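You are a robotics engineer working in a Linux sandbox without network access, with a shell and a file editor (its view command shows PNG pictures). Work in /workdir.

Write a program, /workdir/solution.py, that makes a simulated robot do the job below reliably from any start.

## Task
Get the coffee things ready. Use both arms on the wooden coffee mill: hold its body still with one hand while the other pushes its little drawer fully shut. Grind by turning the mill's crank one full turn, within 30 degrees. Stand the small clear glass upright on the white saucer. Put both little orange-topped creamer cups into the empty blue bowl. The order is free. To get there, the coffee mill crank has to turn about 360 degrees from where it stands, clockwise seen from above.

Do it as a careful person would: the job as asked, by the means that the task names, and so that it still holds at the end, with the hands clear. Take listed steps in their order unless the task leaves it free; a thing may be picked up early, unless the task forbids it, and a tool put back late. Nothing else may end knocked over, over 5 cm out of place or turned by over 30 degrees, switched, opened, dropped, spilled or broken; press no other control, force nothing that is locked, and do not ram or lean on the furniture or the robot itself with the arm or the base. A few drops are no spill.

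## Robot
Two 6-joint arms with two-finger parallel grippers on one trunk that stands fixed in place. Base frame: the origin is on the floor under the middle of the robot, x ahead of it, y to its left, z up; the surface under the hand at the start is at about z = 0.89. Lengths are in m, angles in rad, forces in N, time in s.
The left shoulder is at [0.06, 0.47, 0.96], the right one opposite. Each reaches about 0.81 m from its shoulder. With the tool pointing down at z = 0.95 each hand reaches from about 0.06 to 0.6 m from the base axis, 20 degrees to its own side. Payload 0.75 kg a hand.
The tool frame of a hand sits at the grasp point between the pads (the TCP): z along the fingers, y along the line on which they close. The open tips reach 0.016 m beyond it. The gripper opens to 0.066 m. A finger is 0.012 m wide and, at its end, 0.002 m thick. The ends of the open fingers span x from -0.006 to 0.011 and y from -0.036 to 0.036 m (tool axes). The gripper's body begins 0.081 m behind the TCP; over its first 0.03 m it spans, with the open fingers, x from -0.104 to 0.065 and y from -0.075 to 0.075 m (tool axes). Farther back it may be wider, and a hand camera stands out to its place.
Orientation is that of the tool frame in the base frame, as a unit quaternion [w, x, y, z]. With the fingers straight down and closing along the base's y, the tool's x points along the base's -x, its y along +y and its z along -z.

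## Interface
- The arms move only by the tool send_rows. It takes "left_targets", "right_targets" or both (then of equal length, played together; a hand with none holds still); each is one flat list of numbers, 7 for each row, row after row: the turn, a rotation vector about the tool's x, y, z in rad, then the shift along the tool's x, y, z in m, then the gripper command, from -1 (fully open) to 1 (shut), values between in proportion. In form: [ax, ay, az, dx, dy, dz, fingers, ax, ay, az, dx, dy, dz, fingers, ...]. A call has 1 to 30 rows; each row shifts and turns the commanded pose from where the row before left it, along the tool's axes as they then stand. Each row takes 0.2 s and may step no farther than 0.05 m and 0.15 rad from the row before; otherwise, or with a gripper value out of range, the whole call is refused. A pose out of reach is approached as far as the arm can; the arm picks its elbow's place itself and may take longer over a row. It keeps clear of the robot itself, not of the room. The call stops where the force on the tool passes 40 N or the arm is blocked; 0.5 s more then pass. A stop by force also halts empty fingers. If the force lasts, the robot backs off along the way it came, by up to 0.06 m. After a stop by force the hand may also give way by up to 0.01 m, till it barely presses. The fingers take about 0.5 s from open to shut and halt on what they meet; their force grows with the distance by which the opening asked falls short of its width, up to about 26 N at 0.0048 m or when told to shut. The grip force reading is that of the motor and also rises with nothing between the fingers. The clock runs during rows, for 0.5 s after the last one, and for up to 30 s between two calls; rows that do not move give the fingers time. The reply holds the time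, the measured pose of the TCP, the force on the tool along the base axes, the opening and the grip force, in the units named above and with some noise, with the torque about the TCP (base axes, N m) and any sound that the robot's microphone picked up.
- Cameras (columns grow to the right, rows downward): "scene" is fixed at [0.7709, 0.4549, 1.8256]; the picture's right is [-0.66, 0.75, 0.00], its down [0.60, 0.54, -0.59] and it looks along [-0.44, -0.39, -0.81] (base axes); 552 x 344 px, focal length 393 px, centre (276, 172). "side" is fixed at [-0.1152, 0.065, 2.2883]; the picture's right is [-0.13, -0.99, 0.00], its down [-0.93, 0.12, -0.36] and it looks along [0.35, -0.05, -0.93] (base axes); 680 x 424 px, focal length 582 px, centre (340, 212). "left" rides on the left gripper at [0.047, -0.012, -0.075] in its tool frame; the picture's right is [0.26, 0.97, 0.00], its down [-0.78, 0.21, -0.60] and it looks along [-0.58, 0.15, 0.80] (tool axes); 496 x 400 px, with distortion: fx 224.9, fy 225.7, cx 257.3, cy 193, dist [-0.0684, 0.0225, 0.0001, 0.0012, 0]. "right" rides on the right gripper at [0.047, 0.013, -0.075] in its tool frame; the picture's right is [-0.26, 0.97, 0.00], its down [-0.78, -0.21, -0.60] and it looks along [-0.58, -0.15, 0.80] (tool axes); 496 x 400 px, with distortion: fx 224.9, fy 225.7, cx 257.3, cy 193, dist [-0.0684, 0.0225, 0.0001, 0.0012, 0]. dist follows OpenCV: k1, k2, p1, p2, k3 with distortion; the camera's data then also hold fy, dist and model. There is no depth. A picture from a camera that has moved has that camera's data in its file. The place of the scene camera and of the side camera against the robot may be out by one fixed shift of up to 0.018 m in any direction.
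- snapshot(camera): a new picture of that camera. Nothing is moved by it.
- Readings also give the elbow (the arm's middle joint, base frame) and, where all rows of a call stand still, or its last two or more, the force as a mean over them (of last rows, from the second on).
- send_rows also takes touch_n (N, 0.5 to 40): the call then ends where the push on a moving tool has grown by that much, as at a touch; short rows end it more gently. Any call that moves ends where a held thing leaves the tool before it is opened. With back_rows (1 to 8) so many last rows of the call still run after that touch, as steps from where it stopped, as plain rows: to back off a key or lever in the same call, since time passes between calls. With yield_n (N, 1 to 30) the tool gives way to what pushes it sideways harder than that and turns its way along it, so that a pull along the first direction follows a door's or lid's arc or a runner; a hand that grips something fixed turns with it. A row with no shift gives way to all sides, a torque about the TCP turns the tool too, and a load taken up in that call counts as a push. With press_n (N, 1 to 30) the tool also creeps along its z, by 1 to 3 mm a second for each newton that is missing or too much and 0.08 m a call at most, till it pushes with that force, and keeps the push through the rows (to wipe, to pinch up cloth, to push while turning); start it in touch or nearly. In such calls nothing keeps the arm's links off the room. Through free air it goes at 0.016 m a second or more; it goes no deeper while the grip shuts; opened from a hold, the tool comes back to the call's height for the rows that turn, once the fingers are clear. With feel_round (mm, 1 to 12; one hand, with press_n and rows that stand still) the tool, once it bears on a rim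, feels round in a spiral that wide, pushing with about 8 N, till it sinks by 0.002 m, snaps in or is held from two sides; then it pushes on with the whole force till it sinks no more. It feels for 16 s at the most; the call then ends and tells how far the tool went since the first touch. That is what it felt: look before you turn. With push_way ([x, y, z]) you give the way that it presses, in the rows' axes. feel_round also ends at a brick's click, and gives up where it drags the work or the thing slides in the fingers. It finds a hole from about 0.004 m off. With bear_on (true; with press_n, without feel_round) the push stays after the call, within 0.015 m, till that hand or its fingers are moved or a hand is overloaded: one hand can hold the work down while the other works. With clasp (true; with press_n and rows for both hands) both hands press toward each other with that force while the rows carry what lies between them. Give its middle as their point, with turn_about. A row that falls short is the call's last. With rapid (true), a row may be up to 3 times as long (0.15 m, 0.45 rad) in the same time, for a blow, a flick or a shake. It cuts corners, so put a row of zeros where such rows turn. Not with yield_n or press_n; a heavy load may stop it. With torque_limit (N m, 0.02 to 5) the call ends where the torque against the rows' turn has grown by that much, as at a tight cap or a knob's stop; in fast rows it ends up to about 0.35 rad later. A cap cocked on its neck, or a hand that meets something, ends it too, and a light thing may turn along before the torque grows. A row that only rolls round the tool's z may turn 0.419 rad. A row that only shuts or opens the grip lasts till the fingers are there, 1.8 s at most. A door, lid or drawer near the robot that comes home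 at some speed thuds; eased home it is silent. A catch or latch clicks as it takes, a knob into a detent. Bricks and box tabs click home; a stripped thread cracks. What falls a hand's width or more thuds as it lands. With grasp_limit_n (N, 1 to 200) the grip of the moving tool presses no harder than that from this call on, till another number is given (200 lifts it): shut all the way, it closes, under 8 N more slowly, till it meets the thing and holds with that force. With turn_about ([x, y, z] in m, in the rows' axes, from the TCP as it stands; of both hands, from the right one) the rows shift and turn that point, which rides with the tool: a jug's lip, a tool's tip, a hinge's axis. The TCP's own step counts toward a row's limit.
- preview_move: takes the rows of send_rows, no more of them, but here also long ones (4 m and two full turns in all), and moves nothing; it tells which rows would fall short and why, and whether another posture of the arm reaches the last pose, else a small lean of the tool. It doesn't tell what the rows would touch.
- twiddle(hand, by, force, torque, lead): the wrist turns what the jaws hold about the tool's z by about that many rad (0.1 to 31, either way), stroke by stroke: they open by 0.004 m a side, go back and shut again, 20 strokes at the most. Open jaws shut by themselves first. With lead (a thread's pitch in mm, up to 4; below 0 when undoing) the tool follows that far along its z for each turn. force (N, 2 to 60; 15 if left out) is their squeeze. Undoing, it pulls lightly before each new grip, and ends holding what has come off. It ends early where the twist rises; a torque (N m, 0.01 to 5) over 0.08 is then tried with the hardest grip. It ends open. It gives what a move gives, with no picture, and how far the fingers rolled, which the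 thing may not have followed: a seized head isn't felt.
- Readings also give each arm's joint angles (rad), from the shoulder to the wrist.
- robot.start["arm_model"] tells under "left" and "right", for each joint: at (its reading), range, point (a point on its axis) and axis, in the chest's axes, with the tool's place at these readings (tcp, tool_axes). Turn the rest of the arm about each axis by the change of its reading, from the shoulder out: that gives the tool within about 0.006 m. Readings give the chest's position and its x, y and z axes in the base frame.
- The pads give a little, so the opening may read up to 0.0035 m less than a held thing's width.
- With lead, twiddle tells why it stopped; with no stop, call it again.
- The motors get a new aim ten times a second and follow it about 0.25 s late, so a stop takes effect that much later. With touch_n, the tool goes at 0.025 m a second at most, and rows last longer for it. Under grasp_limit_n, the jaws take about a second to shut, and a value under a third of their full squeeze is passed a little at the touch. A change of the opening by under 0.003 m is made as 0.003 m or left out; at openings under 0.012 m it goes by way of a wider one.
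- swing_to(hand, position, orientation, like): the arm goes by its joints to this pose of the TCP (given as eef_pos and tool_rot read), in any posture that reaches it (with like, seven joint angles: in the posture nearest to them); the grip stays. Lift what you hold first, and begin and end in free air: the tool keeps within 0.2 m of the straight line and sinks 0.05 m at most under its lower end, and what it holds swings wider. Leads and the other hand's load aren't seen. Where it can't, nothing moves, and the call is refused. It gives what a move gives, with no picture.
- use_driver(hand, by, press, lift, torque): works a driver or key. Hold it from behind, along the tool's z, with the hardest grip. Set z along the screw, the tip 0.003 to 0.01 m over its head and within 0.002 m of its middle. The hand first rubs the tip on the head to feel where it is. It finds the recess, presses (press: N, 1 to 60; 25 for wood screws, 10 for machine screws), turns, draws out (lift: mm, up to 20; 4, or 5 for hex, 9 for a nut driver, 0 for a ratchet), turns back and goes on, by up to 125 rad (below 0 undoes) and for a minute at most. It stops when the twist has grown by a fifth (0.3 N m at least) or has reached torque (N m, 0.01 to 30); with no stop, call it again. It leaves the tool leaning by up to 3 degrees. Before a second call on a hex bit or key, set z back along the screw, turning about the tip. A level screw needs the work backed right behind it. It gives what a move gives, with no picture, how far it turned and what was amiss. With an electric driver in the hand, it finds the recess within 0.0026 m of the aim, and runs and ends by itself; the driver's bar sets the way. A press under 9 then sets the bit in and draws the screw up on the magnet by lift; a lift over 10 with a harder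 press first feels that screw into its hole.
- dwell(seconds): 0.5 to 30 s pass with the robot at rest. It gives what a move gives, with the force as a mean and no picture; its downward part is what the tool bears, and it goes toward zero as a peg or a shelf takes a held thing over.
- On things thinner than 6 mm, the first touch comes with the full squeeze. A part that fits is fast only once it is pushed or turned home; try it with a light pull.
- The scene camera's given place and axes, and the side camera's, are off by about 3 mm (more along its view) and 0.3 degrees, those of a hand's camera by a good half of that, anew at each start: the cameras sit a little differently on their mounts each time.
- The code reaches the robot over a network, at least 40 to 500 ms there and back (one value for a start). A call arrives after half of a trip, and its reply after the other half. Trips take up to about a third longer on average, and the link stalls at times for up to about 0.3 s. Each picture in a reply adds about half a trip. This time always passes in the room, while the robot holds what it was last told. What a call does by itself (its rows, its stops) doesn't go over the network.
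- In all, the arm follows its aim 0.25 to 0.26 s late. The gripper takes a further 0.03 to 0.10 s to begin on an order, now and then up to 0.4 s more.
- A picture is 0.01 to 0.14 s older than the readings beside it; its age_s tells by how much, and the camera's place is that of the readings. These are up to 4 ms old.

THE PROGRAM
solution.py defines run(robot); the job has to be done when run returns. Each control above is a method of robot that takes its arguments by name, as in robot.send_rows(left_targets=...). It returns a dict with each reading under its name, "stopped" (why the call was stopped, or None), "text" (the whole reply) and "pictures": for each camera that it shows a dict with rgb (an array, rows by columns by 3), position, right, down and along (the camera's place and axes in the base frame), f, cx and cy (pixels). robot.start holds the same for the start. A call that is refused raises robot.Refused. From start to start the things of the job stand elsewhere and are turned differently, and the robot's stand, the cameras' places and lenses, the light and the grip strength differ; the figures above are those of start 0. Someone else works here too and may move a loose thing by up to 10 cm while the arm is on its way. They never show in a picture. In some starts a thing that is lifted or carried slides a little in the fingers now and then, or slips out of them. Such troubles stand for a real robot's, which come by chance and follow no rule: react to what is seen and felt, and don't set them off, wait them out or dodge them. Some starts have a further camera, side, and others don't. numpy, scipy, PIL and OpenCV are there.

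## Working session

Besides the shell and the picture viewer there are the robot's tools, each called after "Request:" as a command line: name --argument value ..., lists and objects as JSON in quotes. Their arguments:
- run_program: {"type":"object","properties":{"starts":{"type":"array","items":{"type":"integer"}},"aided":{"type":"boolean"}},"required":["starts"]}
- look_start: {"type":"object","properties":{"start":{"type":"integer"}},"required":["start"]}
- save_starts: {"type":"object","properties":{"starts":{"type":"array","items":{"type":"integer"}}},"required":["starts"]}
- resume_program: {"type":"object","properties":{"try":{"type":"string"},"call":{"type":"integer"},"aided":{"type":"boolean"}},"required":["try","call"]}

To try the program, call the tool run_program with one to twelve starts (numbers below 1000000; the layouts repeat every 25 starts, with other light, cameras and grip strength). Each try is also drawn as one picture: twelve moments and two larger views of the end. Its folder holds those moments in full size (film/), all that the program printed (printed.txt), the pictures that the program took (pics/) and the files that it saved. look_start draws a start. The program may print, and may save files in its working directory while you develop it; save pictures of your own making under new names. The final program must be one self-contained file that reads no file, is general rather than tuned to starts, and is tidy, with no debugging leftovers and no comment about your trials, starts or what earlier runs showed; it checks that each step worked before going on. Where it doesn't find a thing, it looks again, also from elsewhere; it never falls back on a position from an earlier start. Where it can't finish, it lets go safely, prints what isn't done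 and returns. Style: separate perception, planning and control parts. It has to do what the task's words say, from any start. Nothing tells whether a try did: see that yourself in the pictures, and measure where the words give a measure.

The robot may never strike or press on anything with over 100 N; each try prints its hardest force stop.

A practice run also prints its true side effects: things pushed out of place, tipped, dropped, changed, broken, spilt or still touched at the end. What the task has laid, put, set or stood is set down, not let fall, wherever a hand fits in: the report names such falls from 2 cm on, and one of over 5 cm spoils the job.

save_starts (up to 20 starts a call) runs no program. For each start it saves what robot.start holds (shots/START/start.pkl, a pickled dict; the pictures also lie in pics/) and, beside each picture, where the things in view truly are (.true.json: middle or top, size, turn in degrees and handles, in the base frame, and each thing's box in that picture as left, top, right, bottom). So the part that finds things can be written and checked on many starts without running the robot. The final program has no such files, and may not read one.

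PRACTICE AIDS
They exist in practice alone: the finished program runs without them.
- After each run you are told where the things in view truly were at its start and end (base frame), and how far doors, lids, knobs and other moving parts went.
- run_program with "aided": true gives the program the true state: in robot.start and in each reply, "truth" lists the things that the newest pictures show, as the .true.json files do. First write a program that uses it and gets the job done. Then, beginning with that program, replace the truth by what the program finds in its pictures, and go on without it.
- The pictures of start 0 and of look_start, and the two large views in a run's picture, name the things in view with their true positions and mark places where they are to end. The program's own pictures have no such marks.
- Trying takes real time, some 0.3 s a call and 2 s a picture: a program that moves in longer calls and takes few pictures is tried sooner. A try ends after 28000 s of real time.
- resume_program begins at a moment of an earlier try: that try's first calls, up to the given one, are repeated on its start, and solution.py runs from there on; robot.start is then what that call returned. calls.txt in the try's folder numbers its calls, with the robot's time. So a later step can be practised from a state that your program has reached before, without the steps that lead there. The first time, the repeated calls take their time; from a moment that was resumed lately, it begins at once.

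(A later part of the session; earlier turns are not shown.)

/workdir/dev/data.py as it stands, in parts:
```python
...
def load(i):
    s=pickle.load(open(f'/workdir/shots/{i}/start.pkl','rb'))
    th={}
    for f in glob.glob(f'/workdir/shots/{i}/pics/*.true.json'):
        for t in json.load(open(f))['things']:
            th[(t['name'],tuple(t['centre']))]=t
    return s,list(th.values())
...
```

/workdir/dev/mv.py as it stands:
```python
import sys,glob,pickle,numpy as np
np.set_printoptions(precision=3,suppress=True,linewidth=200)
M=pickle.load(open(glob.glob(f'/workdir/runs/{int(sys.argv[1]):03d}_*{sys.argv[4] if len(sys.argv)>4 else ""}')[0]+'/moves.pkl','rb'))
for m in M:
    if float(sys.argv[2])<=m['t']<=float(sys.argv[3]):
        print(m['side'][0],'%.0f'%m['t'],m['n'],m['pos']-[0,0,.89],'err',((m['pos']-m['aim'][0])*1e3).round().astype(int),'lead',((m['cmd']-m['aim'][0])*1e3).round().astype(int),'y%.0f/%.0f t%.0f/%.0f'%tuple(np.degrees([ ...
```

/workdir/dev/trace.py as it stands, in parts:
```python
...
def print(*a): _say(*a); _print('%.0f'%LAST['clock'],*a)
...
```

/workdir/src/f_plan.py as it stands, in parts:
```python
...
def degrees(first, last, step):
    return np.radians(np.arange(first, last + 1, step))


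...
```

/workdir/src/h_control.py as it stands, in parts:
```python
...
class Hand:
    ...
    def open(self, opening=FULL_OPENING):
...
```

Request:
run_program --starts '[3,7,11,23]' --aided true

```text
start 3: the program ran to its end; ended at 366 s after 234 calls; force stops 0; side effects: none; picture: runs/017_start3/film.png
truly, at the start (base frame, m): hand coffee mill middle [0.556, 0.05, 0.981], turned -150.0 degrees; coffee mill drawer middle [0.522, 0.109, 0.924], slid to 0.06 (shut 0.0, open 0.08); coffee mill crank middle [0.506, 0.021, 1.103], turned to -0.0 degrees (shut 0.0, open 360.0); small glass middle [0.345, -0.152, 0.935], turned 170.0 degrees; saucer middle [0.56, -0.215, 0.902], turned -162.0 degrees; creamer cup middle [0.536, 0.297, 0.911], turned 1.0 degrees; cereal bowl middle [0.757, 0.234, 0.92], turned 171.0 degrees; creamer cup middle [0.464, 0.237, 0.911], turned 168.0 degrees; basting brush middle [0.565, -0.436, 0.897], turned 90.0 degrees; oil dish middle [0.565, -0.61, 0.908], turned 90.0 degrees
truly, at the end (base frame, m): hand coffee mill middle [0.556, 0.05, 0.981], turned -150.0 degrees; coffee mill drawer middle [0.552, 0.057, 0.924], slid to 0.0 (shut 0.0, open 0.08); coffee mill crank middle [0.517, 0.008, 1.103], turned to 343.0 degrees (shut 0.0, open 360.0); small glass middle [0.56, -0.218, 0.94], turned 149.0 degrees; saucer middle [0.56, -0.215, 0.902], turned -162.0 degrees; creamer cup middle [0.73, 0.239, 0.927], turned 34.0 degrees; cereal bowl middle [0.757, 0.234, 0.92], turned 168.0 degrees; creamer cup middle [0.773, 0.23, 0.918], turned 141.0 degrees; basting brush middle [0.565, -0.436, 0.897], turned 90.0 degrees; oil dish middle [0.565, -0.61, 0.908], turned 90.0 degrees
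truly, parts that move: coffee mill drawer slides from 0 (shut) to 80 (open) mm: 60 at the start, -0 to 60 on the way, 0 at the end; coffee mill crank turns from 0 (shut) to 360 (open) degrees: -0 at the start, -0.5 to 343 on the way, 343 at the end; thermometer button slides from 0 (shut) to 4 (open) mm: -0 at the start, -0 to -0 on the way, -0 at the end; kitchen scale tare button slides from 0 (shut) to 2 (open) mm: -0 at the start, -0 to -0 on the way, -0 at the end; churn paddle turns from 0 (shut) to 360 (open) degrees: -0 at the start, -0 to -0 on the way, -0 at the end; butter churn lid turns from 0 (shut) to 100 (open) degrees: -0 at the start, -0 to -0 on the way, -0 at the end; butter churn crank turns from 0 (shut) to 360 (open) degrees: -0 at the start, -0 to -0 on the way, -0 at the end

start 7: the program ran to its end; ended at 485 s after 284 calls; force stops 0; side effects: none; picture: runs/017_start7/film.png
truly, at the start (base frame, m): hand coffee mill middle [0.402, -0.1, 0.981], turned -150.0 degrees; coffee mill drawer middle [0.368, -0.041, 0.924], slid to 0.06 (shut 0.0, open 0.08); coffee mill crank middle [0.352, -0.129, 1.103], turned to -0.0 degrees (shut 0.0, open 360.0); small glass middle [0.33, -0.38, 0.935], turned 171.0 degrees; saucer middle [0.502, -0.3, 0.902], turned -90.0 degrees; creamer cup middle [0.332, 0.246, 0.911], turned 109.0 degrees; cereal bowl middle [0.628, -0.015, 0.92], turned 15.0 degrees; creamer cup middle [0.288, 0.104, 0.911], turned 8.0 degrees; basting brush middle [0.565, -0.586, 0.897], turned 90.0 degrees; coffee mill hopper middle [0.402, -0.1, 1.011], turned 90.0 degrees; cream jug middle [0.646, -0.35, 0.955], turned -90.0 degrees
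truly, at the end (base frame, m): hand coffee mill middle [0.403, -0.1, 0.981], turned -150.0 degrees; coffee mill drawer middle [0.399, -0.093, 0.924], slid to 0.0 (shut 0.0, open 0.08); coffee mill crank middle [0.363, -0.14, 1.103], turned to 345.3 degrees (shut 0.0, open 360.0); small glass middle [0.5, -0.298, 0.94], turned -153.0 degrees; saucer middle [0.502, -0.3, 0.902], turned -90.0 degrees; creamer cup middle [0.632, -0.006, 0.917], turned 67.0 degrees; cereal bowl middle [0.628, -0.016, 0.92], turned 12.0 degrees; creamer cup middle [0.276, 0.126, 0.911], turned 15.0 degrees; basting brush middle [0.565, -0.586, 0.897], turned 90.0 degrees; coffee mill hopper middle [0.403, -0.1, 1.011], turned 90.0 degrees; cream jug middle [0.646, -0.35, 0.955], turned -90.0 degrees
truly, parts that move: coffee mill drawer slides from 0 (shut) to 80 (open) mm: 60 at the start, -0 to 60 on the way, 0 at the end; coffee mill crank turns from 0 (shut) to 360 (open) degrees: -0 at the start, -2 to 345.3 on the way, 345.3 at the end; thermometer button slides from 0 (shut) to 4 (open) mm: -0 at the start, -0 to -0 on the way, -0 at the end; kitchen scale tare button slides from 0 (shut) to 2 (open) mm: -0 at the start, -0 to -0 on the way, -0 at the end
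30 Setback: the creamer cup is no longer in front of the hand
85 Setback: something in the bowl is in the way
159 Setback: something in the bowl is in the way
204 Setback: the fingers missed the creamer cup
204 Not done: the creamer cups are not in the bowl

start 11: the program ran to its end; ended at 510 s after 400 calls; force stops 6, the hardest at 40 N; side effects: none; picture: runs/017_start11/film.png
truly, at the start (base frame, m): hand coffee mill middle [0.549, -0.05, 0.981], turned -150.0 degrees; coffee mill drawer middle [0.515, 0.009, 0.924], slid to 0.06 (shut 0.0, open 0.08); coffee mill crank middle [0.499, -0.079, 1.103], turned to -0.0 degrees (shut 0.0, open 360.0); small glass middle [0.427, -0.251, 0.935], turned 56.0 degrees; saucer middle [0.626, -0.267, 0.902], turned 174.0 degrees; creamer cup middle [0.647, 0.324, 0.911], turned -63.0 degrees; cereal bowl middle [0.738, 0.152, 0.92], turned -178.0 degrees; creamer cup middle [0.405, 0.307, 0.911], turned -29.0 degrees; basting brush middle [0.565, -0.536, 0.897], turned 90.0 degrees; oil dish middle [0.565, -0.71, 0.908], turned 90.0 degrees
truly, at the end (base frame, m): hand coffee mill middle [0.552, -0.05, 0.981], turned -149.0 degrees; coffee mill drawer middle [0.517, 0.008, 0.924], slid to 0.06 (shut 0.0, open 0.08); coffee mill crank middle [0.511, -0.091, 1.103], turned to 345.6 degrees (shut 0.0, open 360.0); small glass middle [0.623, -0.268, 0.94], turned 44.0 degrees; saucer middle [0.626, -0.267, 0.902], turned 174.0 degrees; creamer cup middle [0.737, 0.152, 0.918], turned 20.0 degrees; cereal bowl middle [0.738, 0.152, 0.92], turned -178.0 degrees; creamer cup middle [0.405, 0.307, 0.911], turned -29.0 degrees; basting brush middle [0.565, -0.536, 0.897], turned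 90.0 degrees; oil dish middle [0.565, -0.71, 0.908], turned 90.0 degrees
truly, parts that move: coffee mill drawer slides from 0 (shut) to 80 (open) mm: 60 at the start, 60 to 60 on the way, 60 at the end; coffee mill crank turns from 0 (shut) to 360 (open) degrees: -0 at the start, -3.2 to 345.6 on the way, 345.6 at the end; thermometer button slides from 0 (shut) to 4 (open) mm: -0 at the start, -0 to -0 on the way, -0 at the end; kitchen scale tare button slides from 0 (shut) to 2 (open) mm: -0 at the start, -0 to -0 on the way, -0 at the end; churn paddle turns from 0 (shut) to 360 (open) degrees: -0 at the start, -0 to -0 on the way, -0 at the end; butter churn lid turns from 0 (shut) to 100 (open) degrees: -0 at the start, -0 to -0 on the way, -0 at the end; butter churn crank turns from 0 (shut) to 360 (open) degrees: -0 at the start, -0 to -0 on the way, -0 at the end
17 Setback: the creamer cup is no longer in front of the hand
51 Setback: something in the bowl is in the way
82 Setback: something in the bowl is in the way
104 Setback: the blue bowl is not to be seen
104 Not done: the creamer cups are not in the bowl
141 Setback: the coffee mill is no longer in front of the hand
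173 Setback: the coffee mill is no longer in front of the hand
210 Setback: the coffee mill is no longer in front of the hand
244 Setback: the coffee mill is no longer in front of the hand
244 Not done: the mill's drawer is not shut
366 Setback: the fingers missed the crank's knob
391    !! stopped 308 stopped in row 3 (right hand): the force on the tool passed its limit at 40 N (the readings are from after the stop); the commanded pose is now the measured one
392    !! stopped 309 stopped in row 4 (right hand): the force on the tool passed its limit at 40 N (the readings are from after the stop); the commanded pose is now the measured one
394    !! stopped 310 stopped in row 4 (right hand): the force on the tool passed its limit at 40 N (the readings are from after the stop); the commanded pose is now the measured one
395    !! stopped 311 stopped in row 4 (right hand): the force on the tool passed its limit at 40 N (the readings are from after the stop); the commanded pose is now the measured one
396    !! stopped 312 stopped in row 4 (right hand): the force on the tool passed its limit at 40 N (the readings are from after the stop); the commanded pose is now the measured one
397    !! stopped 313 stopped in row 4 (right hand): the force on the tool passed its limit at 40 N (the readings are from after the stop); the commanded pose is now the measured one
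400 Setback: the right hand was stopped: stopped in row 4 (right hand): the force on the tool passed its limit at 40 N (the readings are from after the stop); the commanded pose is now the measured one
427 Setback: the crank's knob is not in front of the hand

start 23: the program ran to its end; ended at 354 s after 250 calls; force stops 0; side effects: cereal bowl was pushed out of place; picture: runs/017_start23/film.png
truly, at the start (base frame, m): hand coffee mill middle [0.508, -0.05, 0.981], turned -150.0 degrees; coffee mill drawer middle [0.474, 0.009, 0.924], slid to 0.06 (shut 0.0, open 0.08); coffee mill crank middle [0.458, -0.079, 1.103], turned to -0.0 degrees (shut 0.0, open 360.0); small glass middle [0.495, -0.306, 0.935], turned 90.0 degrees; saucer middle [0.608, -0.25, 0.902], turned -90.0 degrees; creamer cup middle [0.447, 0.304, 0.911], turned 57.0 degrees; cereal bowl middle [0.746, 0.2, 0.92], turned 12.0 degrees; creamer cup middle [0.459, 0.121, 0.911], turned -172.0 degrees
truly, at the end (base frame, m): hand coffee mill middle [0.504, -0.054, 0.981], turned -151.0 degrees; coffee mill drawer middle [0.5, -0.047, 0.924], slid to 0.0 (shut 0.0, open 0.08); coffee mill crank middle [0.465, -0.095, 1.103], turned to 342.4 degrees (shut 0.0, open 360.0); small glass middle [0.608, -0.241, 0.94], turned 90.0 degrees; saucer middle [0.608, -0.25, 0.902], turned -90.0 degrees; creamer cup middle [0.685, 0.215, 0.918], turned 15.0 degrees; cereal bowl middle [0.67, 0.224, 0.92], turned 11.0 degrees; creamer cup middle [0.649, 0.241, 0.927], turned -157.0 degrees
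truly, parts that move: coffee mill drawer slides from 0 (shut) to 80 (open) mm: 60 at the start, -0 to 60 on the way, 0 at the end; coffee mill crank turns from 0 (shut) to 360 (open) degrees: -0 at the start, -0 to 342.4 on the way, 342.4 at the end; thermometer button slides from 0 (shut) to 4 (open) mm: -0 at the start, -0 to -0 on the way, -0 at the end; kitchen scale tare button slides from 0 (shut) to 2 (open) mm: -0 at the start, -0 to -0 on the way, -0 at the end
44 Setback: something in the bowl is in the way
```

```bash
cd /workdir/dev; head -14 ../runs/017_start23/trace.txt; python mv.py 17 26 62 start23 | cut -c1-130; echo; head -32 ../runs/017_start7/trace.txt;  python mv.py 17 45 60 start7 | cut -c1-130; python mv.py 17 78 86 start7 | cut -c1-130
```

```text
   8 #2 blue bowl [[5, 8, -8]]
   8 #2 inbowl 0
  10 #3 creamer cup [[-4, -1, -5]]
  13 #4 creamer cup [[7, -2, 6]]
  14 #5 creamer cup [[7, 1, 7]]
  22 #5 shut left 0.0475 tilt 45 z 43
  27 #6 blue bowl [[12, 24, -13]]
  41 #6 press True 5 lag 3
  44 #6 Setback: something in the bowl is in the way
  46 #7 blue bowl []
  53 #10 blue bowl [[3, 9, -10]]
  53 #10 inbowl 0
  55 #11 creamer cup [[-3, 4, -8]]
  58 #12 creamer cup [[-1, 15, -9]]
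l 27 14 [0.71  0.227 0.104] err [2 3 1] lead [1 0 6] y-20/-21 t60/60 s0.538 F20 w0.048 
l 30 9 [0.764 0.221 0.053] err [ 0  0 -1] lead [-1  0 -1] y-20/-19 t59/60 s0.581 F7 w0.048 
l 31 3 [0.766 0.22  0.053] err [ 2 -2 17] lead [-1  0 -1] y-19/-19 t61/60 s0.580 F13 w0.048 
l 32 4 [0.768 0.22  0.07 ] err [ 2  1 -3] lead [ 1  0 38] y-19/-19 t60/60 s0.587 F10 w0.048 
l 37 20 [0.452 0.304 0.062] err [-2  0 -4] lead [-3  0 -5] y-54/-54 t44/45 s0.343 F5 w0.047 
l 38 2 [0.453 0.305 0.052] err [-3  0 -1] lead [-3  0 -5] y-54/-54 t44/45 s0.338 F5 w0.047 
l 39 1 [0.454 0.305 0.049] err [-2  0 -1] lead [-3  0 -5] y-54/-54 t44/45 s0.338 F6 w0.047 
l 40 1 [0.454 0.305 0.047] err [-1  0  0] lead [-3  0 -5] y-54/-54 t45/45 s0.337 F7 w0.047 
l 41 1 [0.455 0.305 0.047] err [-1  0  3] lead [-3  0 -5] y-54/-54 t45/45 s0.337 F9 w0.047 
l 42 1 [0.455 0.305 0.044] err [-1 -1  0] lead [-3  0 -5] y-54/-54 t45/45 s0.336 F6 w0.066 
l 44 9 [0.441 0.324 0.137] err [0 0 1] lead [ 1  0 12] y-54/-54 t45/45 s0.365 F9 w0.066 
l 46 7 [0.662 0.223 0.146] err [1 1 3] lead [1 0 5] y-20/-19 t40/40 s0.570 F21 w0.066 
l 50 14 [0.301 0.466 0.268] err [ 1 -4 -2] lead [-4  0  1] y0/0 t6/6 s0.454 F11 w0.066 
l 53 12 [0.576 0.222 0.158] err [1 1 1] lead [ 1 -1  4] y-22/-22 t30/30 s0.541 F19 w0.066 
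l 55 6 [0.4   0.293 0.156] err [ 2  1 -4] lead [-3  2  5] y-22/-23 t20/20 s0.417 F12 w0.066 
l 58 7 [0.414 0.263 0.097] err [2 1 1] lead [ 2 -2  2] y19/19 t23/22 s0.421 F13 w0.066 
l 60 4 [0.433 0.28  0.066] err [-2  0  0] lead [-2  2 -4] y20/19 t22/22 s0.412 F7 w0.066 
l 60 1 [0.438 0.28  0.069] err [0 0 1] lead [ 2 -1  2] y20/19 t23/22 s0.417 F13 w0.066 
l 61 1 [0.436 0.282 0.066] err [ 0  1 -1] lead [-2  1  9] y20/19 t23/22 s0.413 F13 w0.066 
l 62 1 [0.437 0.281 0.068] err [2 2 0] lead [ 2 -2 14] y20/19 t23/22 s0.415 F7 w0.066 

  11 #2 blue bowl [[3, 2, -2]]
  11 #2 inbowl 0
  20 #3 creamer cup [[0, 2, -4]]
  24 #4 creamer cup [[4, 0, 1]]
  26 #5 creamer cup []
  30 #5 Setback: the creamer cup is no longer in front of the hand
  36 #6 blue bowl [[4, 1, -2]]
  36 #6 inbowl 0
  43 #7 creamer cup [[3, 2, -3], [0, 1, -3]]
  48 #8 creamer cup [[6, -3, 4]]
  50 #9 creamer cup [[5, -3, 5]]
  60 #9 shut left 0.0471 tilt 53 z 37
  67 #10 blue bowl [[4, -3, -5]]
  70 #10     ['left hand out of reach, approached as far as the arm can: row 7 (row 7: joint 4, 6 at its end (1 is at the shoulder); short by 0.004 m and 0.052 rad)']
  71 #10     ['left hand out of reach, approached as far as the arm can: row 2 (row 2: joint 4, 6 at its end (1 is at the shoulder); short by 0.03 m and 0.052 rad)']
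  74 #10     ['left hand out of reach, approached as far as the arm can: row 1 (row 1: joint 4, 6 at its end (1 is at the shoulder); short by 0.018 m and 0.052 rad)']
  75 #10     ['left hand out of reach, approached as far as the arm can: row 2 (row 2: joint 4, 6 at its end (1 is at the shoulder); short by 0.021 m and 0.035 rad)']
  76 #10     ['left hand out of reach, approached as far as the arm can: row 1 (row 1: joint 4, 6 at its end (1 is at the shoulder); short by 0.032 m and 0.087 rad)']
  81 #10 press True 7 lag 5
  85 #10 Setback: something in the bowl is in the way
  86 #10     ['left hand out of reach, approached as far as the arm can: row 1 (row 1: joint 4, 6 at its end (1 is at the shoulder); short by 0.037 m and 0.105 rad)']
  90 #11 blue bowl [[4, 2, -2]]
  90 #11 inbowl 0
  99 #12 creamer cup []
 102 #13 creamer cup [[8, -3, -3]]
 107 #14 creamer cup [[4, 1, -8]]
 109 #15 creamer cup [[4, 1, -7]]
 120 #15 shut left 0.0471 tilt 52 z 24
 127 #15     ["left hand out of reach, approached as far as the arm can: row 18 (row 18: the arm can't take that pose from this posture; short by 0.017 m and 0.07 rad)"]
 127 #16 blue bowl [[2, -1, -7]]
 155 #16 press True 25 lag 12
 159 #16 Setback: something in the bowl is in the way
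l 48 9 [0.286 0.244 0.099] err [ 1  1 -2] lead [ 1 -3  1] y6/6 t53/53 s0.294 F12 w0.066 
l 50 3 [0.308 0.242 0.078] err [-1  2 -1] lead [-1  2 -4] y6/6 t53/53 s0.291 F8 w0.066 
l 51 1 [0.31  0.238 0.081] err [0 0 0] lead [ 1 -2  1] y6/6 t53/53 s0.296 F12 w0.066 
l 52 1 [0.309 0.241 0.078] err [ 0  0 -2] lead [-1  3  3] y6/6 t53/53 s0.292 F15 w0.066 
l 54 1 [0.309 0.24  0.078] err [ 1  0 -3] lead [ 1 -2  8] y6/6 t53/53 s0.293 F10 w0.066 
l 55 2 [0.316 0.242 0.069] err [-1  1  0] lead [-1  2 -4] y6/6 t53/53 s0.290 F8 w0.066 
l 56 3 [0.328 0.244 0.053] err [-1  2  0] lead [-1  3 -4] y6/6 t53/53 s0.287 F7 w0.066 
l 58 3 [0.337 0.244 0.038] err [-1  3  0] lead [-1  3 -4] y6/6 t53/53 s0.285 F7 w0.066 
l 78 1 [0.602 0.026 0.148] err [-1  1  0] lead [-1  1 -3] y-40/-40 t70/70 s0.534 F26 w0.047 
l 80 1 [0.602 0.027 0.146] err [-1  2  1] lead [-1  1 -3] y-40/-40 t70/70 s0.532 F17 w0.047 
l 81 1 [0.602 0.027 0.146] err [-1  3  5] lead [-1  1 -3] y-40/-40 t70/70 s0.532 F14 w0.047 
l 82 1 [0.602 0.027 0.147] err [-1  3  5] lead [-1  1 -3] y-39/-40 t70/70 s0.532 F8 w0.066 
l 85 10 [0.579 0.047 0.266] err [-6  5 26] lead [-4  4 30] y-40/-40 t72/70 s0.544 F10 w0.066 
```

```bash
cd /workdir/dev && python - <<'E'
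import pickle,numpy as np
np.set_printoptions(precision=2,suppress=True,linewidth=200)
M=pickle.load(open('/workdir/runs/017_start7/moves.pkl','rb'))
for m in M:
    if 58<=m['t']<=77: print('%.0f'%m['t'],m['n'],m['pos']-[0,0,.89],'y%.0f t%.0f'%tuple(np.degrees([m['yaw'],m['tilt']])),np.array(m['q']))
d=pickle.load(open('/workdir/runs/017_start7/log.pkl','rb'))
print(np.array(d['start']['arm_model']['left']['range']).T); print(d['start']['arm_model']['left'].keys()); 
for k in('at','point','axis'): print(np.array(d['start']['arm_model']['left'][k]).round(3).tolist())
E
python rp.py 3 1 17_23:6,7,10 17_7:5,10 17_11:-1 2>&1 | tail -7; grep -v knob ../runs/017_start11/trace.txt | cut -c1-120 | head -44
```

```text
60 1 [0.34 0.24 0.04] y6 t53 [ 1.11 -0.    0.    2.36 -1.26  0.91  2.12]
62 3 [0.34 0.24 0.06] y6 t53 [ 1.11 -0.08  0.    2.32 -1.18  0.94  1.98]
67 18 [0.61 0.02 0.11] y-55 t67 [ 0.59  0.7   0.    1.12 -2.04 -0.37  1.92]
70 16 [0.62 0.01 0.11] y-41 t67 [ 0.69  0.75  0.    1.04 -3.05 -0.19  3.04]
71 10 [0.62 0.01 0.11] y-40 t68 [ 0.69  0.75  0.    1.03 -3.06 -0.18  3.07]
73 2 [0.62 0.01 0.15] y-40 t70 [ 0.69  0.71  0.    0.99 -3.07 -0.22  3.08]
74 19 [0.61 0.01 0.15] y-40 t70 [ 0.69  0.68  0.    1.03 -3.05 -0.21  3.05]
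75 27 [0.61 0.02 0.16] y-40 t70 [ 0.69  0.65  0.    1.08 -3.07 -0.19  3.07]
76 25 [0.6  0.02 0.15] y-40 t70 [ 0.68  0.61  0.    1.16 -3.05 -0.15  3.05]
[[-3.05 -1.82  0.    0.03 -3.05 -1.83 -3.05]
 [ 3.05  1.22  0.    3.11  3.05  2.2   3.05]]
dict_keys(['at', 'range', 'point', 'axis', 'slides', 'tcp', 'tool_axes'])
[-0.002, -0.337, 0.0, 1.586, 0.001, 1.9, -0.004]
[[0.06, 0.47, -0.048], [0.06, 0.47, 0.0], [0.06, 0.47, 0.0], [0.017, 0.47, 0.303], [0.207, 0.47, 0.366], [0.302, 0.47, 0.398], [0.301, 0.47, 0.293]]
[[0.0, 0.0, -1.0], [-0.002, 1.0, 0.0], [0.0, 0.0, 0.0], [-0.002, 1.0, 0.0], [-0.948, -0.002, -0.317], [-0.002, 1.0, -0.001], [0.006, 0.001, 1.0]]
17_23 6 [('locate', True)] [('0.80 0.65', [0.5, -3.7, -0.0], [11.0, 7.0, -4.0])]
17_23 7 [('locate', False)] [('1.00 0.26', [0.8, -2.0, 0.1], [3.0, 5.0, -11.0])]
17_23 10 [('locate', True), ('locate_in_bowl', False)] [('0.99 1.00', [1.3, -5.1, -0.0], [12.0, 4.0, -10.0])]
17_7 5 [('locate', False)] []
17_7 10 [('locate', True)] [('0.83 0.64', [-1.6, 2.1, -0.1], [-0.0, -5.0, -4.0]), ('0.36 0.54', [-4.9, 1.3, 0.0], [-21.0, -1.0, 0.0])]
17_11 -1 [('locate', True), ('locate', True)] [('1.00 1.00', [-1.2, 1.5, 0.2], [-6.0, -5.0, 1.0]), ('0.96 0.49', [-1.1, 1.5, -0.2], [-5.0, -4.0, 2.0])]
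   8 #2 blue bowl [[3, 3, 1]]
   8 #2 inbowl 0
  10 #3 creamer cup [[2, 1, 0]]
  13 #4 creamer cup [[-4, 59, 18]]
  14 #5 creamer cup []
  17 #5 Setback: the creamer cup is no longer in front of the hand
  19 #6 blue bowl [[-1, -3, 1]]
  19 #6 inbowl 0
  20 #7 creamer cup [[3, 0, 1]]
  21 #8 creamer cup [[2, 0, 2]]
  25 #9 creamer cup [[2, 7, 0]]
  26 #10 creamer cup [[1, 6, 1]]
  32 #10 shut left 0.0473 tilt 60 z 36
  36 #11 blue bowl [[1, 11, 0]]
  39 #11     ["left hand out of reach, approached as far as the arm can: row 7 (row 7: the arm can't take that pose from
  40 #11     ["left hand out of reach, approached as far as the arm can: row 1 (row 1: the arm can't take that pose from
  40 #11     ["left hand out of reach, approached as far as the arm can: row 1 (row 1: the arm can't take that pose from
  47 #11 press True 1 lag 2
  51 #11 Setback: something in the bowl is in the way
  52 #12 blue bowl [[6, 5, -1]]
  52 #12 inbowl 0
  53 #13 creamer cup [[5, 1, 2]]
  56 #14 creamer cup [[2, 6, 0]]
  57 #15 creamer cup [[1, 5, 0]]
  64 #15 shut left 0.0473 tilt 60 z 36
  68 #16 blue bowl [[-1, 7, -1]]
  71 #16     ["left hand out of reach, approached as far as the arm can: row 7 (row 7: the arm can't take that pose from
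  72 #16     ["left hand out of reach, approached as far as the arm can: row 1 (row 1: the arm can't take that pose from
  75 #16     ['left hand out of reach, approached as far as the arm can: row 2 (row 2: joint 4, 6 at its end (1 is at th
  75 #16     ['left hand out of reach, approached as far as the arm can: row 1 (row 1: joint 4, 6 at its end (1 is at th
  78 #16 press True 9 lag 3
  79 #16     ['heard: thud']
  82 #16 Setback: something in the bowl is in the way
  83 #16     ['left hand out of reach, approached as far as the arm can: row 1 (row 1: joint 4, 6 at its end (1 is at th
  83 #17 blue bowl []
  86 #17     ['left hand out of reach, approached as far as the arm can: row 13 (row 13: joint 4, 6 at its end (1 is at 
  87 #17     ['left hand out of reach, approached as far as the arm can: row 1 (row 1: joint 4, 6 at its end (1 is at th
  88 #19     ['left hand out of reach, approached as far as the arm can: row 1 (row 1: joint 4, 6 at its end (1 is at th
  89 #19     ['left hand out of reach, approached as far as the arm can: row 1 (row 1: joint 4, 6 at its end (1 is at th
  89 #20 blue bowl []
  90 #20     ['left hand out of reach, approached as far as the arm can: row 1 (row 1: joint 4 at its end (1 is at the s
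  91 #21     ['left hand out of reach, approached as far as the arm can: row 1 (row 1: joint 4 at its end (1 is at the s
  98 #22     ['left hand out of reach, approached as far as the arm can: row 5 (row 5: joint 4, 5 at its end (1 is at th
  99 #23     ['left hand out of reach, approached as far as the arm can: row 4 (row 4: joint 4, 5 at its end (1 is at th
```

View /workdir/dev/m.png

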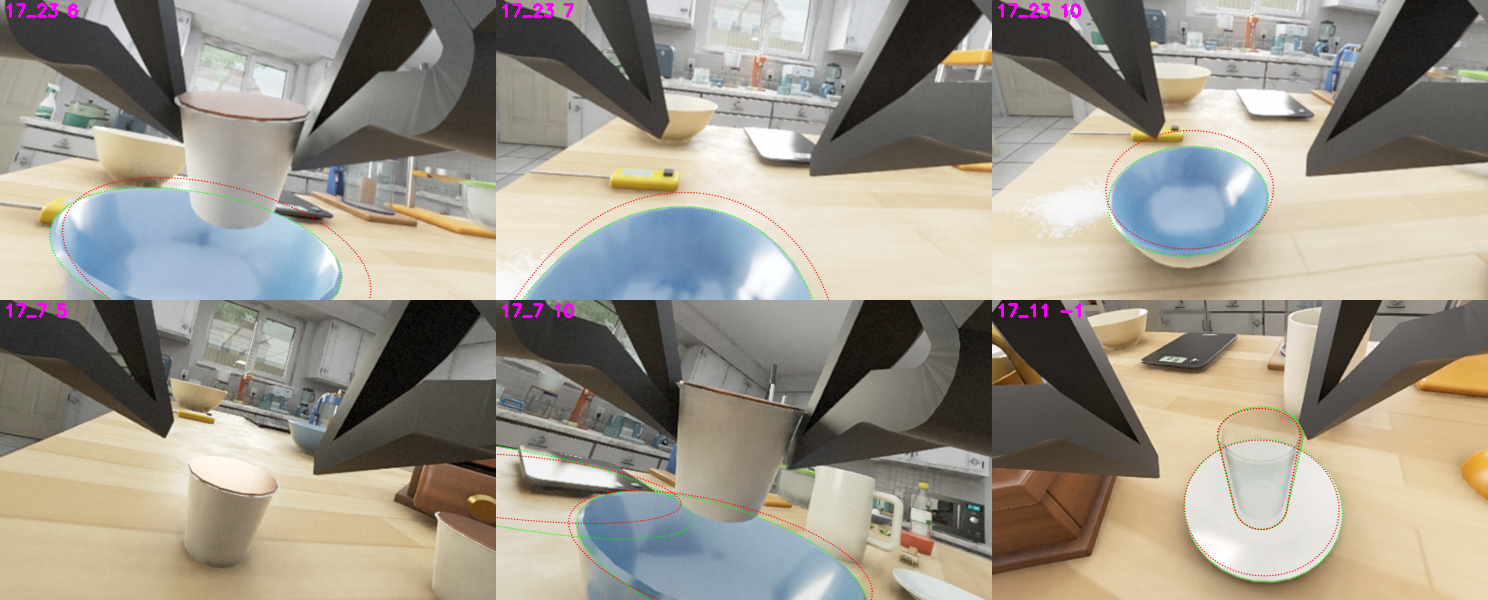

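```bash
cd /workdir/dev && grep -v "out of reach" ../runs/017_start11/trace.txt | cut -c1-110 | sed -n '33,200p' | awk '$1>104 && $1<445' | grep -v "stopped"; python mv.py 17 384 400 start11 | cut -c1-110
```

```text
 117 #29 mill ([1, 4, 3], 'yaw 122 dr 59.2/60.0')
 119 #30 crank 360/-0
 123 #31 mill ([9, -3, 6], 'yaw 118 dr 59.2/60.0')
 133 #31 press True 10 lag 4
 135 #31 shut right 0.0096 tilt 70 z 114
 138 #32 mill None
 141 #32 Setback: the coffee mill is no longer in front of the hand
 147 #33 mill ([-2, 7, 1], 'yaw 123 dr 58.9/60.0')
 150 #34 mill ([0, 4, 3], 'yaw 122 dr 58.9/60.0')
 153 #35 crank 360/0
 157 #36 mill ([10, -3, 5], 'yaw 118 dr 58.9/60.0')
 167 #36 press True 9 lag 7
 169 #36 shut right 0.009 tilt 75 z 114
 170 #37 mill None
 173 #37 Setback: the coffee mill is no longer in front of the hand
 179 #38 mill ([-1, 6, 1], 'yaw 123 dr 58.8/60.0')
 183 #39 mill ([2, 5, 3], 'yaw 123 dr 58.8/60.0')
 187 #40 crank 360/-0
 192 #41 mill ([6, -2, 8], 'yaw 121 dr 58.8/60.0')
 203 #41 press True 11 lag 5
 204 #41 shut right 0.0107 tilt 61 z 116
 206 #42 mill None
 210 #42 Setback: the coffee mill is no longer in front of the hand
 216 #43 mill ([3, 6, 2], 'yaw 124 dr 59.1/60.0')
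 220 #44 mill ([2, 4, 3], 'yaw 123 dr 59.1/60.0')
 224 #45 crank 359/-0
 229 #46 mill ([6, -3, 8], 'yaw 121 dr 59.1/60.0')
 238 #46 press True 8 lag 2
 240 #46 shut right 0.0096 tilt 60 z 116
 241 #47 mill None
 244 #47 Setback: the coffee mill is no longer in front of the hand
 244 #47 Not done: the mill's drawer is not shut
 250 #48 mill ([1, 4, 3], 'yaw 123 dr 59.1/60.0')
 253 #49 crank 359/-0
 256 #50 knob ([2, -7, 3], 'cr 354/-0')
 265 #50 shut right 0.0246 tilt 55 z 238
 273 #51 knob ([2, 0, -10], 'cr 51/50')
 276 #52 knob ([7, -8, 3], 'cr 47/50')
 283 #52 shut right 0.0249 tilt 70 z 237
 293 #53 knob ([10, -1, -6], 'cr 114/113')
 300 #54 mill None
 303 #55 mill ([-1, 15, -7], 'yaw 124 dr 59.1/60.0')
 307 #56 knob ([6, -2, 7], 'cr 119/113')
 317 #56 shut left 0.0215 tilt 80 z 231
 325 #57 knob ([-32, 1, 1], 'cr 135/135')
 327 #58 knob ([-2, -12, 1], 'cr 135/135')
 340 #58 shut left 0.0212 tilt 83 z 243
 347 #59 knob ([3, -12, 5], 'cr 185/174')
 350 #60 knob ([-4, -2, 5], 'cr 185/174')
 362 #60 shut left 0.0157 tilt 82 z 247
 366 #60 Setback: the fingers missed the crank's knob
 373 #61 mill ([1, 5, 3], 'yaw 124 dr 59.1/60.0')
 376 #62 crank 176/175
 381 #63 knob ([5, -12, 1], 'cr 186/175')
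 390 #63 shut right 0.0232 tilt 70 z 235
 398 #63     ['stops so far: 6, the hardest at 40 N']
 400 #63     ['stops so far: 6, the hardest at 40 N']
 403 #63     ['stops so far: 6, the hardest at 40 N']
 404 #63     ['stops so far: 6, the hardest at 40 N']
 404 #64 mill ([2, 6, 4], 'yaw 123 dr 59.1/60.0')
 406 #64     ['stops so far: 6, the hardest at 40 N']
 406 #65 crank 204/202
 408 #65     ['stops so far: 6, the hardest at 40 N']
 410 #65     ['stops so far: 6, the hardest at 40 N']
 410 #65     ['stops so far: 6, the hardest at 40 N']
 410 #66 knob ([2, -12, 0], 'cr 214/202')
 412 #66     ['stops so far: 6, the hardest at 40 N']
 413 #66     ['stops so far: 6, the hardest at 40 N']
 414 #66     ['stops so far: 6, the hardest at 40 N']
 415 #66     ['stops so far: 6, the hardest at 40 N']
 416 #66     ['stops so far: 6, the hardest at 40 N']
 419 #66     ['stops so far: 6, the hardest at 40 N']
 419 #66 shut right 0.0244 tilt 71 z 237
 424 #66     ['stops so far: 6, the hardest at 40 N']
 425 #66     ['stops so far: 6, the hardest at 40 N']
 427 #66     ['stops so far: 6, the hardest at 40 N']
 427 #67 knob False
 427 #67 Setback: the crank's knob is not in front of the hand
 430 #67     ['stops so far: 6, the hardest at 40 N']
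 431 #67     ['stops so far: 6, the hardest at 40 N']
 431 #68 mill ([1, 5, 4], 'yaw 123 dr 59.1/60.0')
 433 #68     ['stops so far: 6, the hardest at 40 N']
 433 #69 crank 259/258
 435 #69     ['stops so far: 6, the hardest at 40 N']
 437 #69     ['stops so far: 6, the hardest at 40 N']
 437 #70 knob ([3, -9, -1], 'cr 262/258')
 438 #70     ['stops so far: 6, the hardest at 40 N']
 438 #70     ['stops so far: 6, the hardest at 40 N']
 439 #70     ['stops so far: 6, the hardest at 40 N']
 440 #70     ['stops so far: 6, the hardest at 40 N']
 442 #70     ['stops so far: 6, the hardest at 40 N']
 443 #70     ['stops so far: 6, the hardest at 40 N']
r 385 3 [ 0.591 -0.042  0.254] err [-2 -1  0] lead [0 0 5] y51/51 t70/70 s0.560 F29 w0.051 
r 386 3 [ 0.607 -0.027  0.244] err [-1 -1  2] lead [0 0 6] y51/51 t70/70 s0.575 F31 w0.051 
r 387 3 [ 0.617 -0.013  0.235] err [ 0 -1  1] lead [0 0 6] y51/51 t70/70 s0.586 F35 w0.051 
r 390 1 [ 0.616 -0.012  0.235] err [-1  0  2] lead [0 0 6] y52/51 t70/70 s0.586 F3 w0.023 
r 391 16 [ 0.618 -0.018  0.235] err [-3 51  1] lead [-5 -4 23] y49/25 t70/70 s0.584 F33 w0.023 stops so far: 1
r 392 16 [ 0.619 -0.022  0.235] err [-2 47  1] lead [-5 -4 23] y48/25 t70/70 s0.581 F31 w0.023 stops so far: 2
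r 394 15 [ 0.622 -0.026  0.235] err [ 1 43  1] lead [-5 -4 23] y46/25 t70/70 s0.579 F30 w0.023 stops so far: 3
r 395 13 [ 0.624 -0.031  0.235] err [ 3 38  0] lead [-5 -4 23] y43/25 t70/70 s0.577 F29 w0.023 stops so far: 4
r 396 12 [ 0.626 -0.036  0.234] err [ 5 33  0] lead [-5 -4 23] y41/25 t70/70 s0.574 F30 w0.023 stops so far: 5
r 397 10 [ 0.627 -0.042  0.234] err [ 6 27 -1] lead [-5 -4 23] y38/25 t70/70 s0.572 F29 w0.023 stops so far: 6
r 398 1 [ 0.626 -0.041  0.234] err [-1  1  0] lead [0 0 0] y38/38 t70/70 s0.572 F22 w0.052 stops so far: 6, th
```

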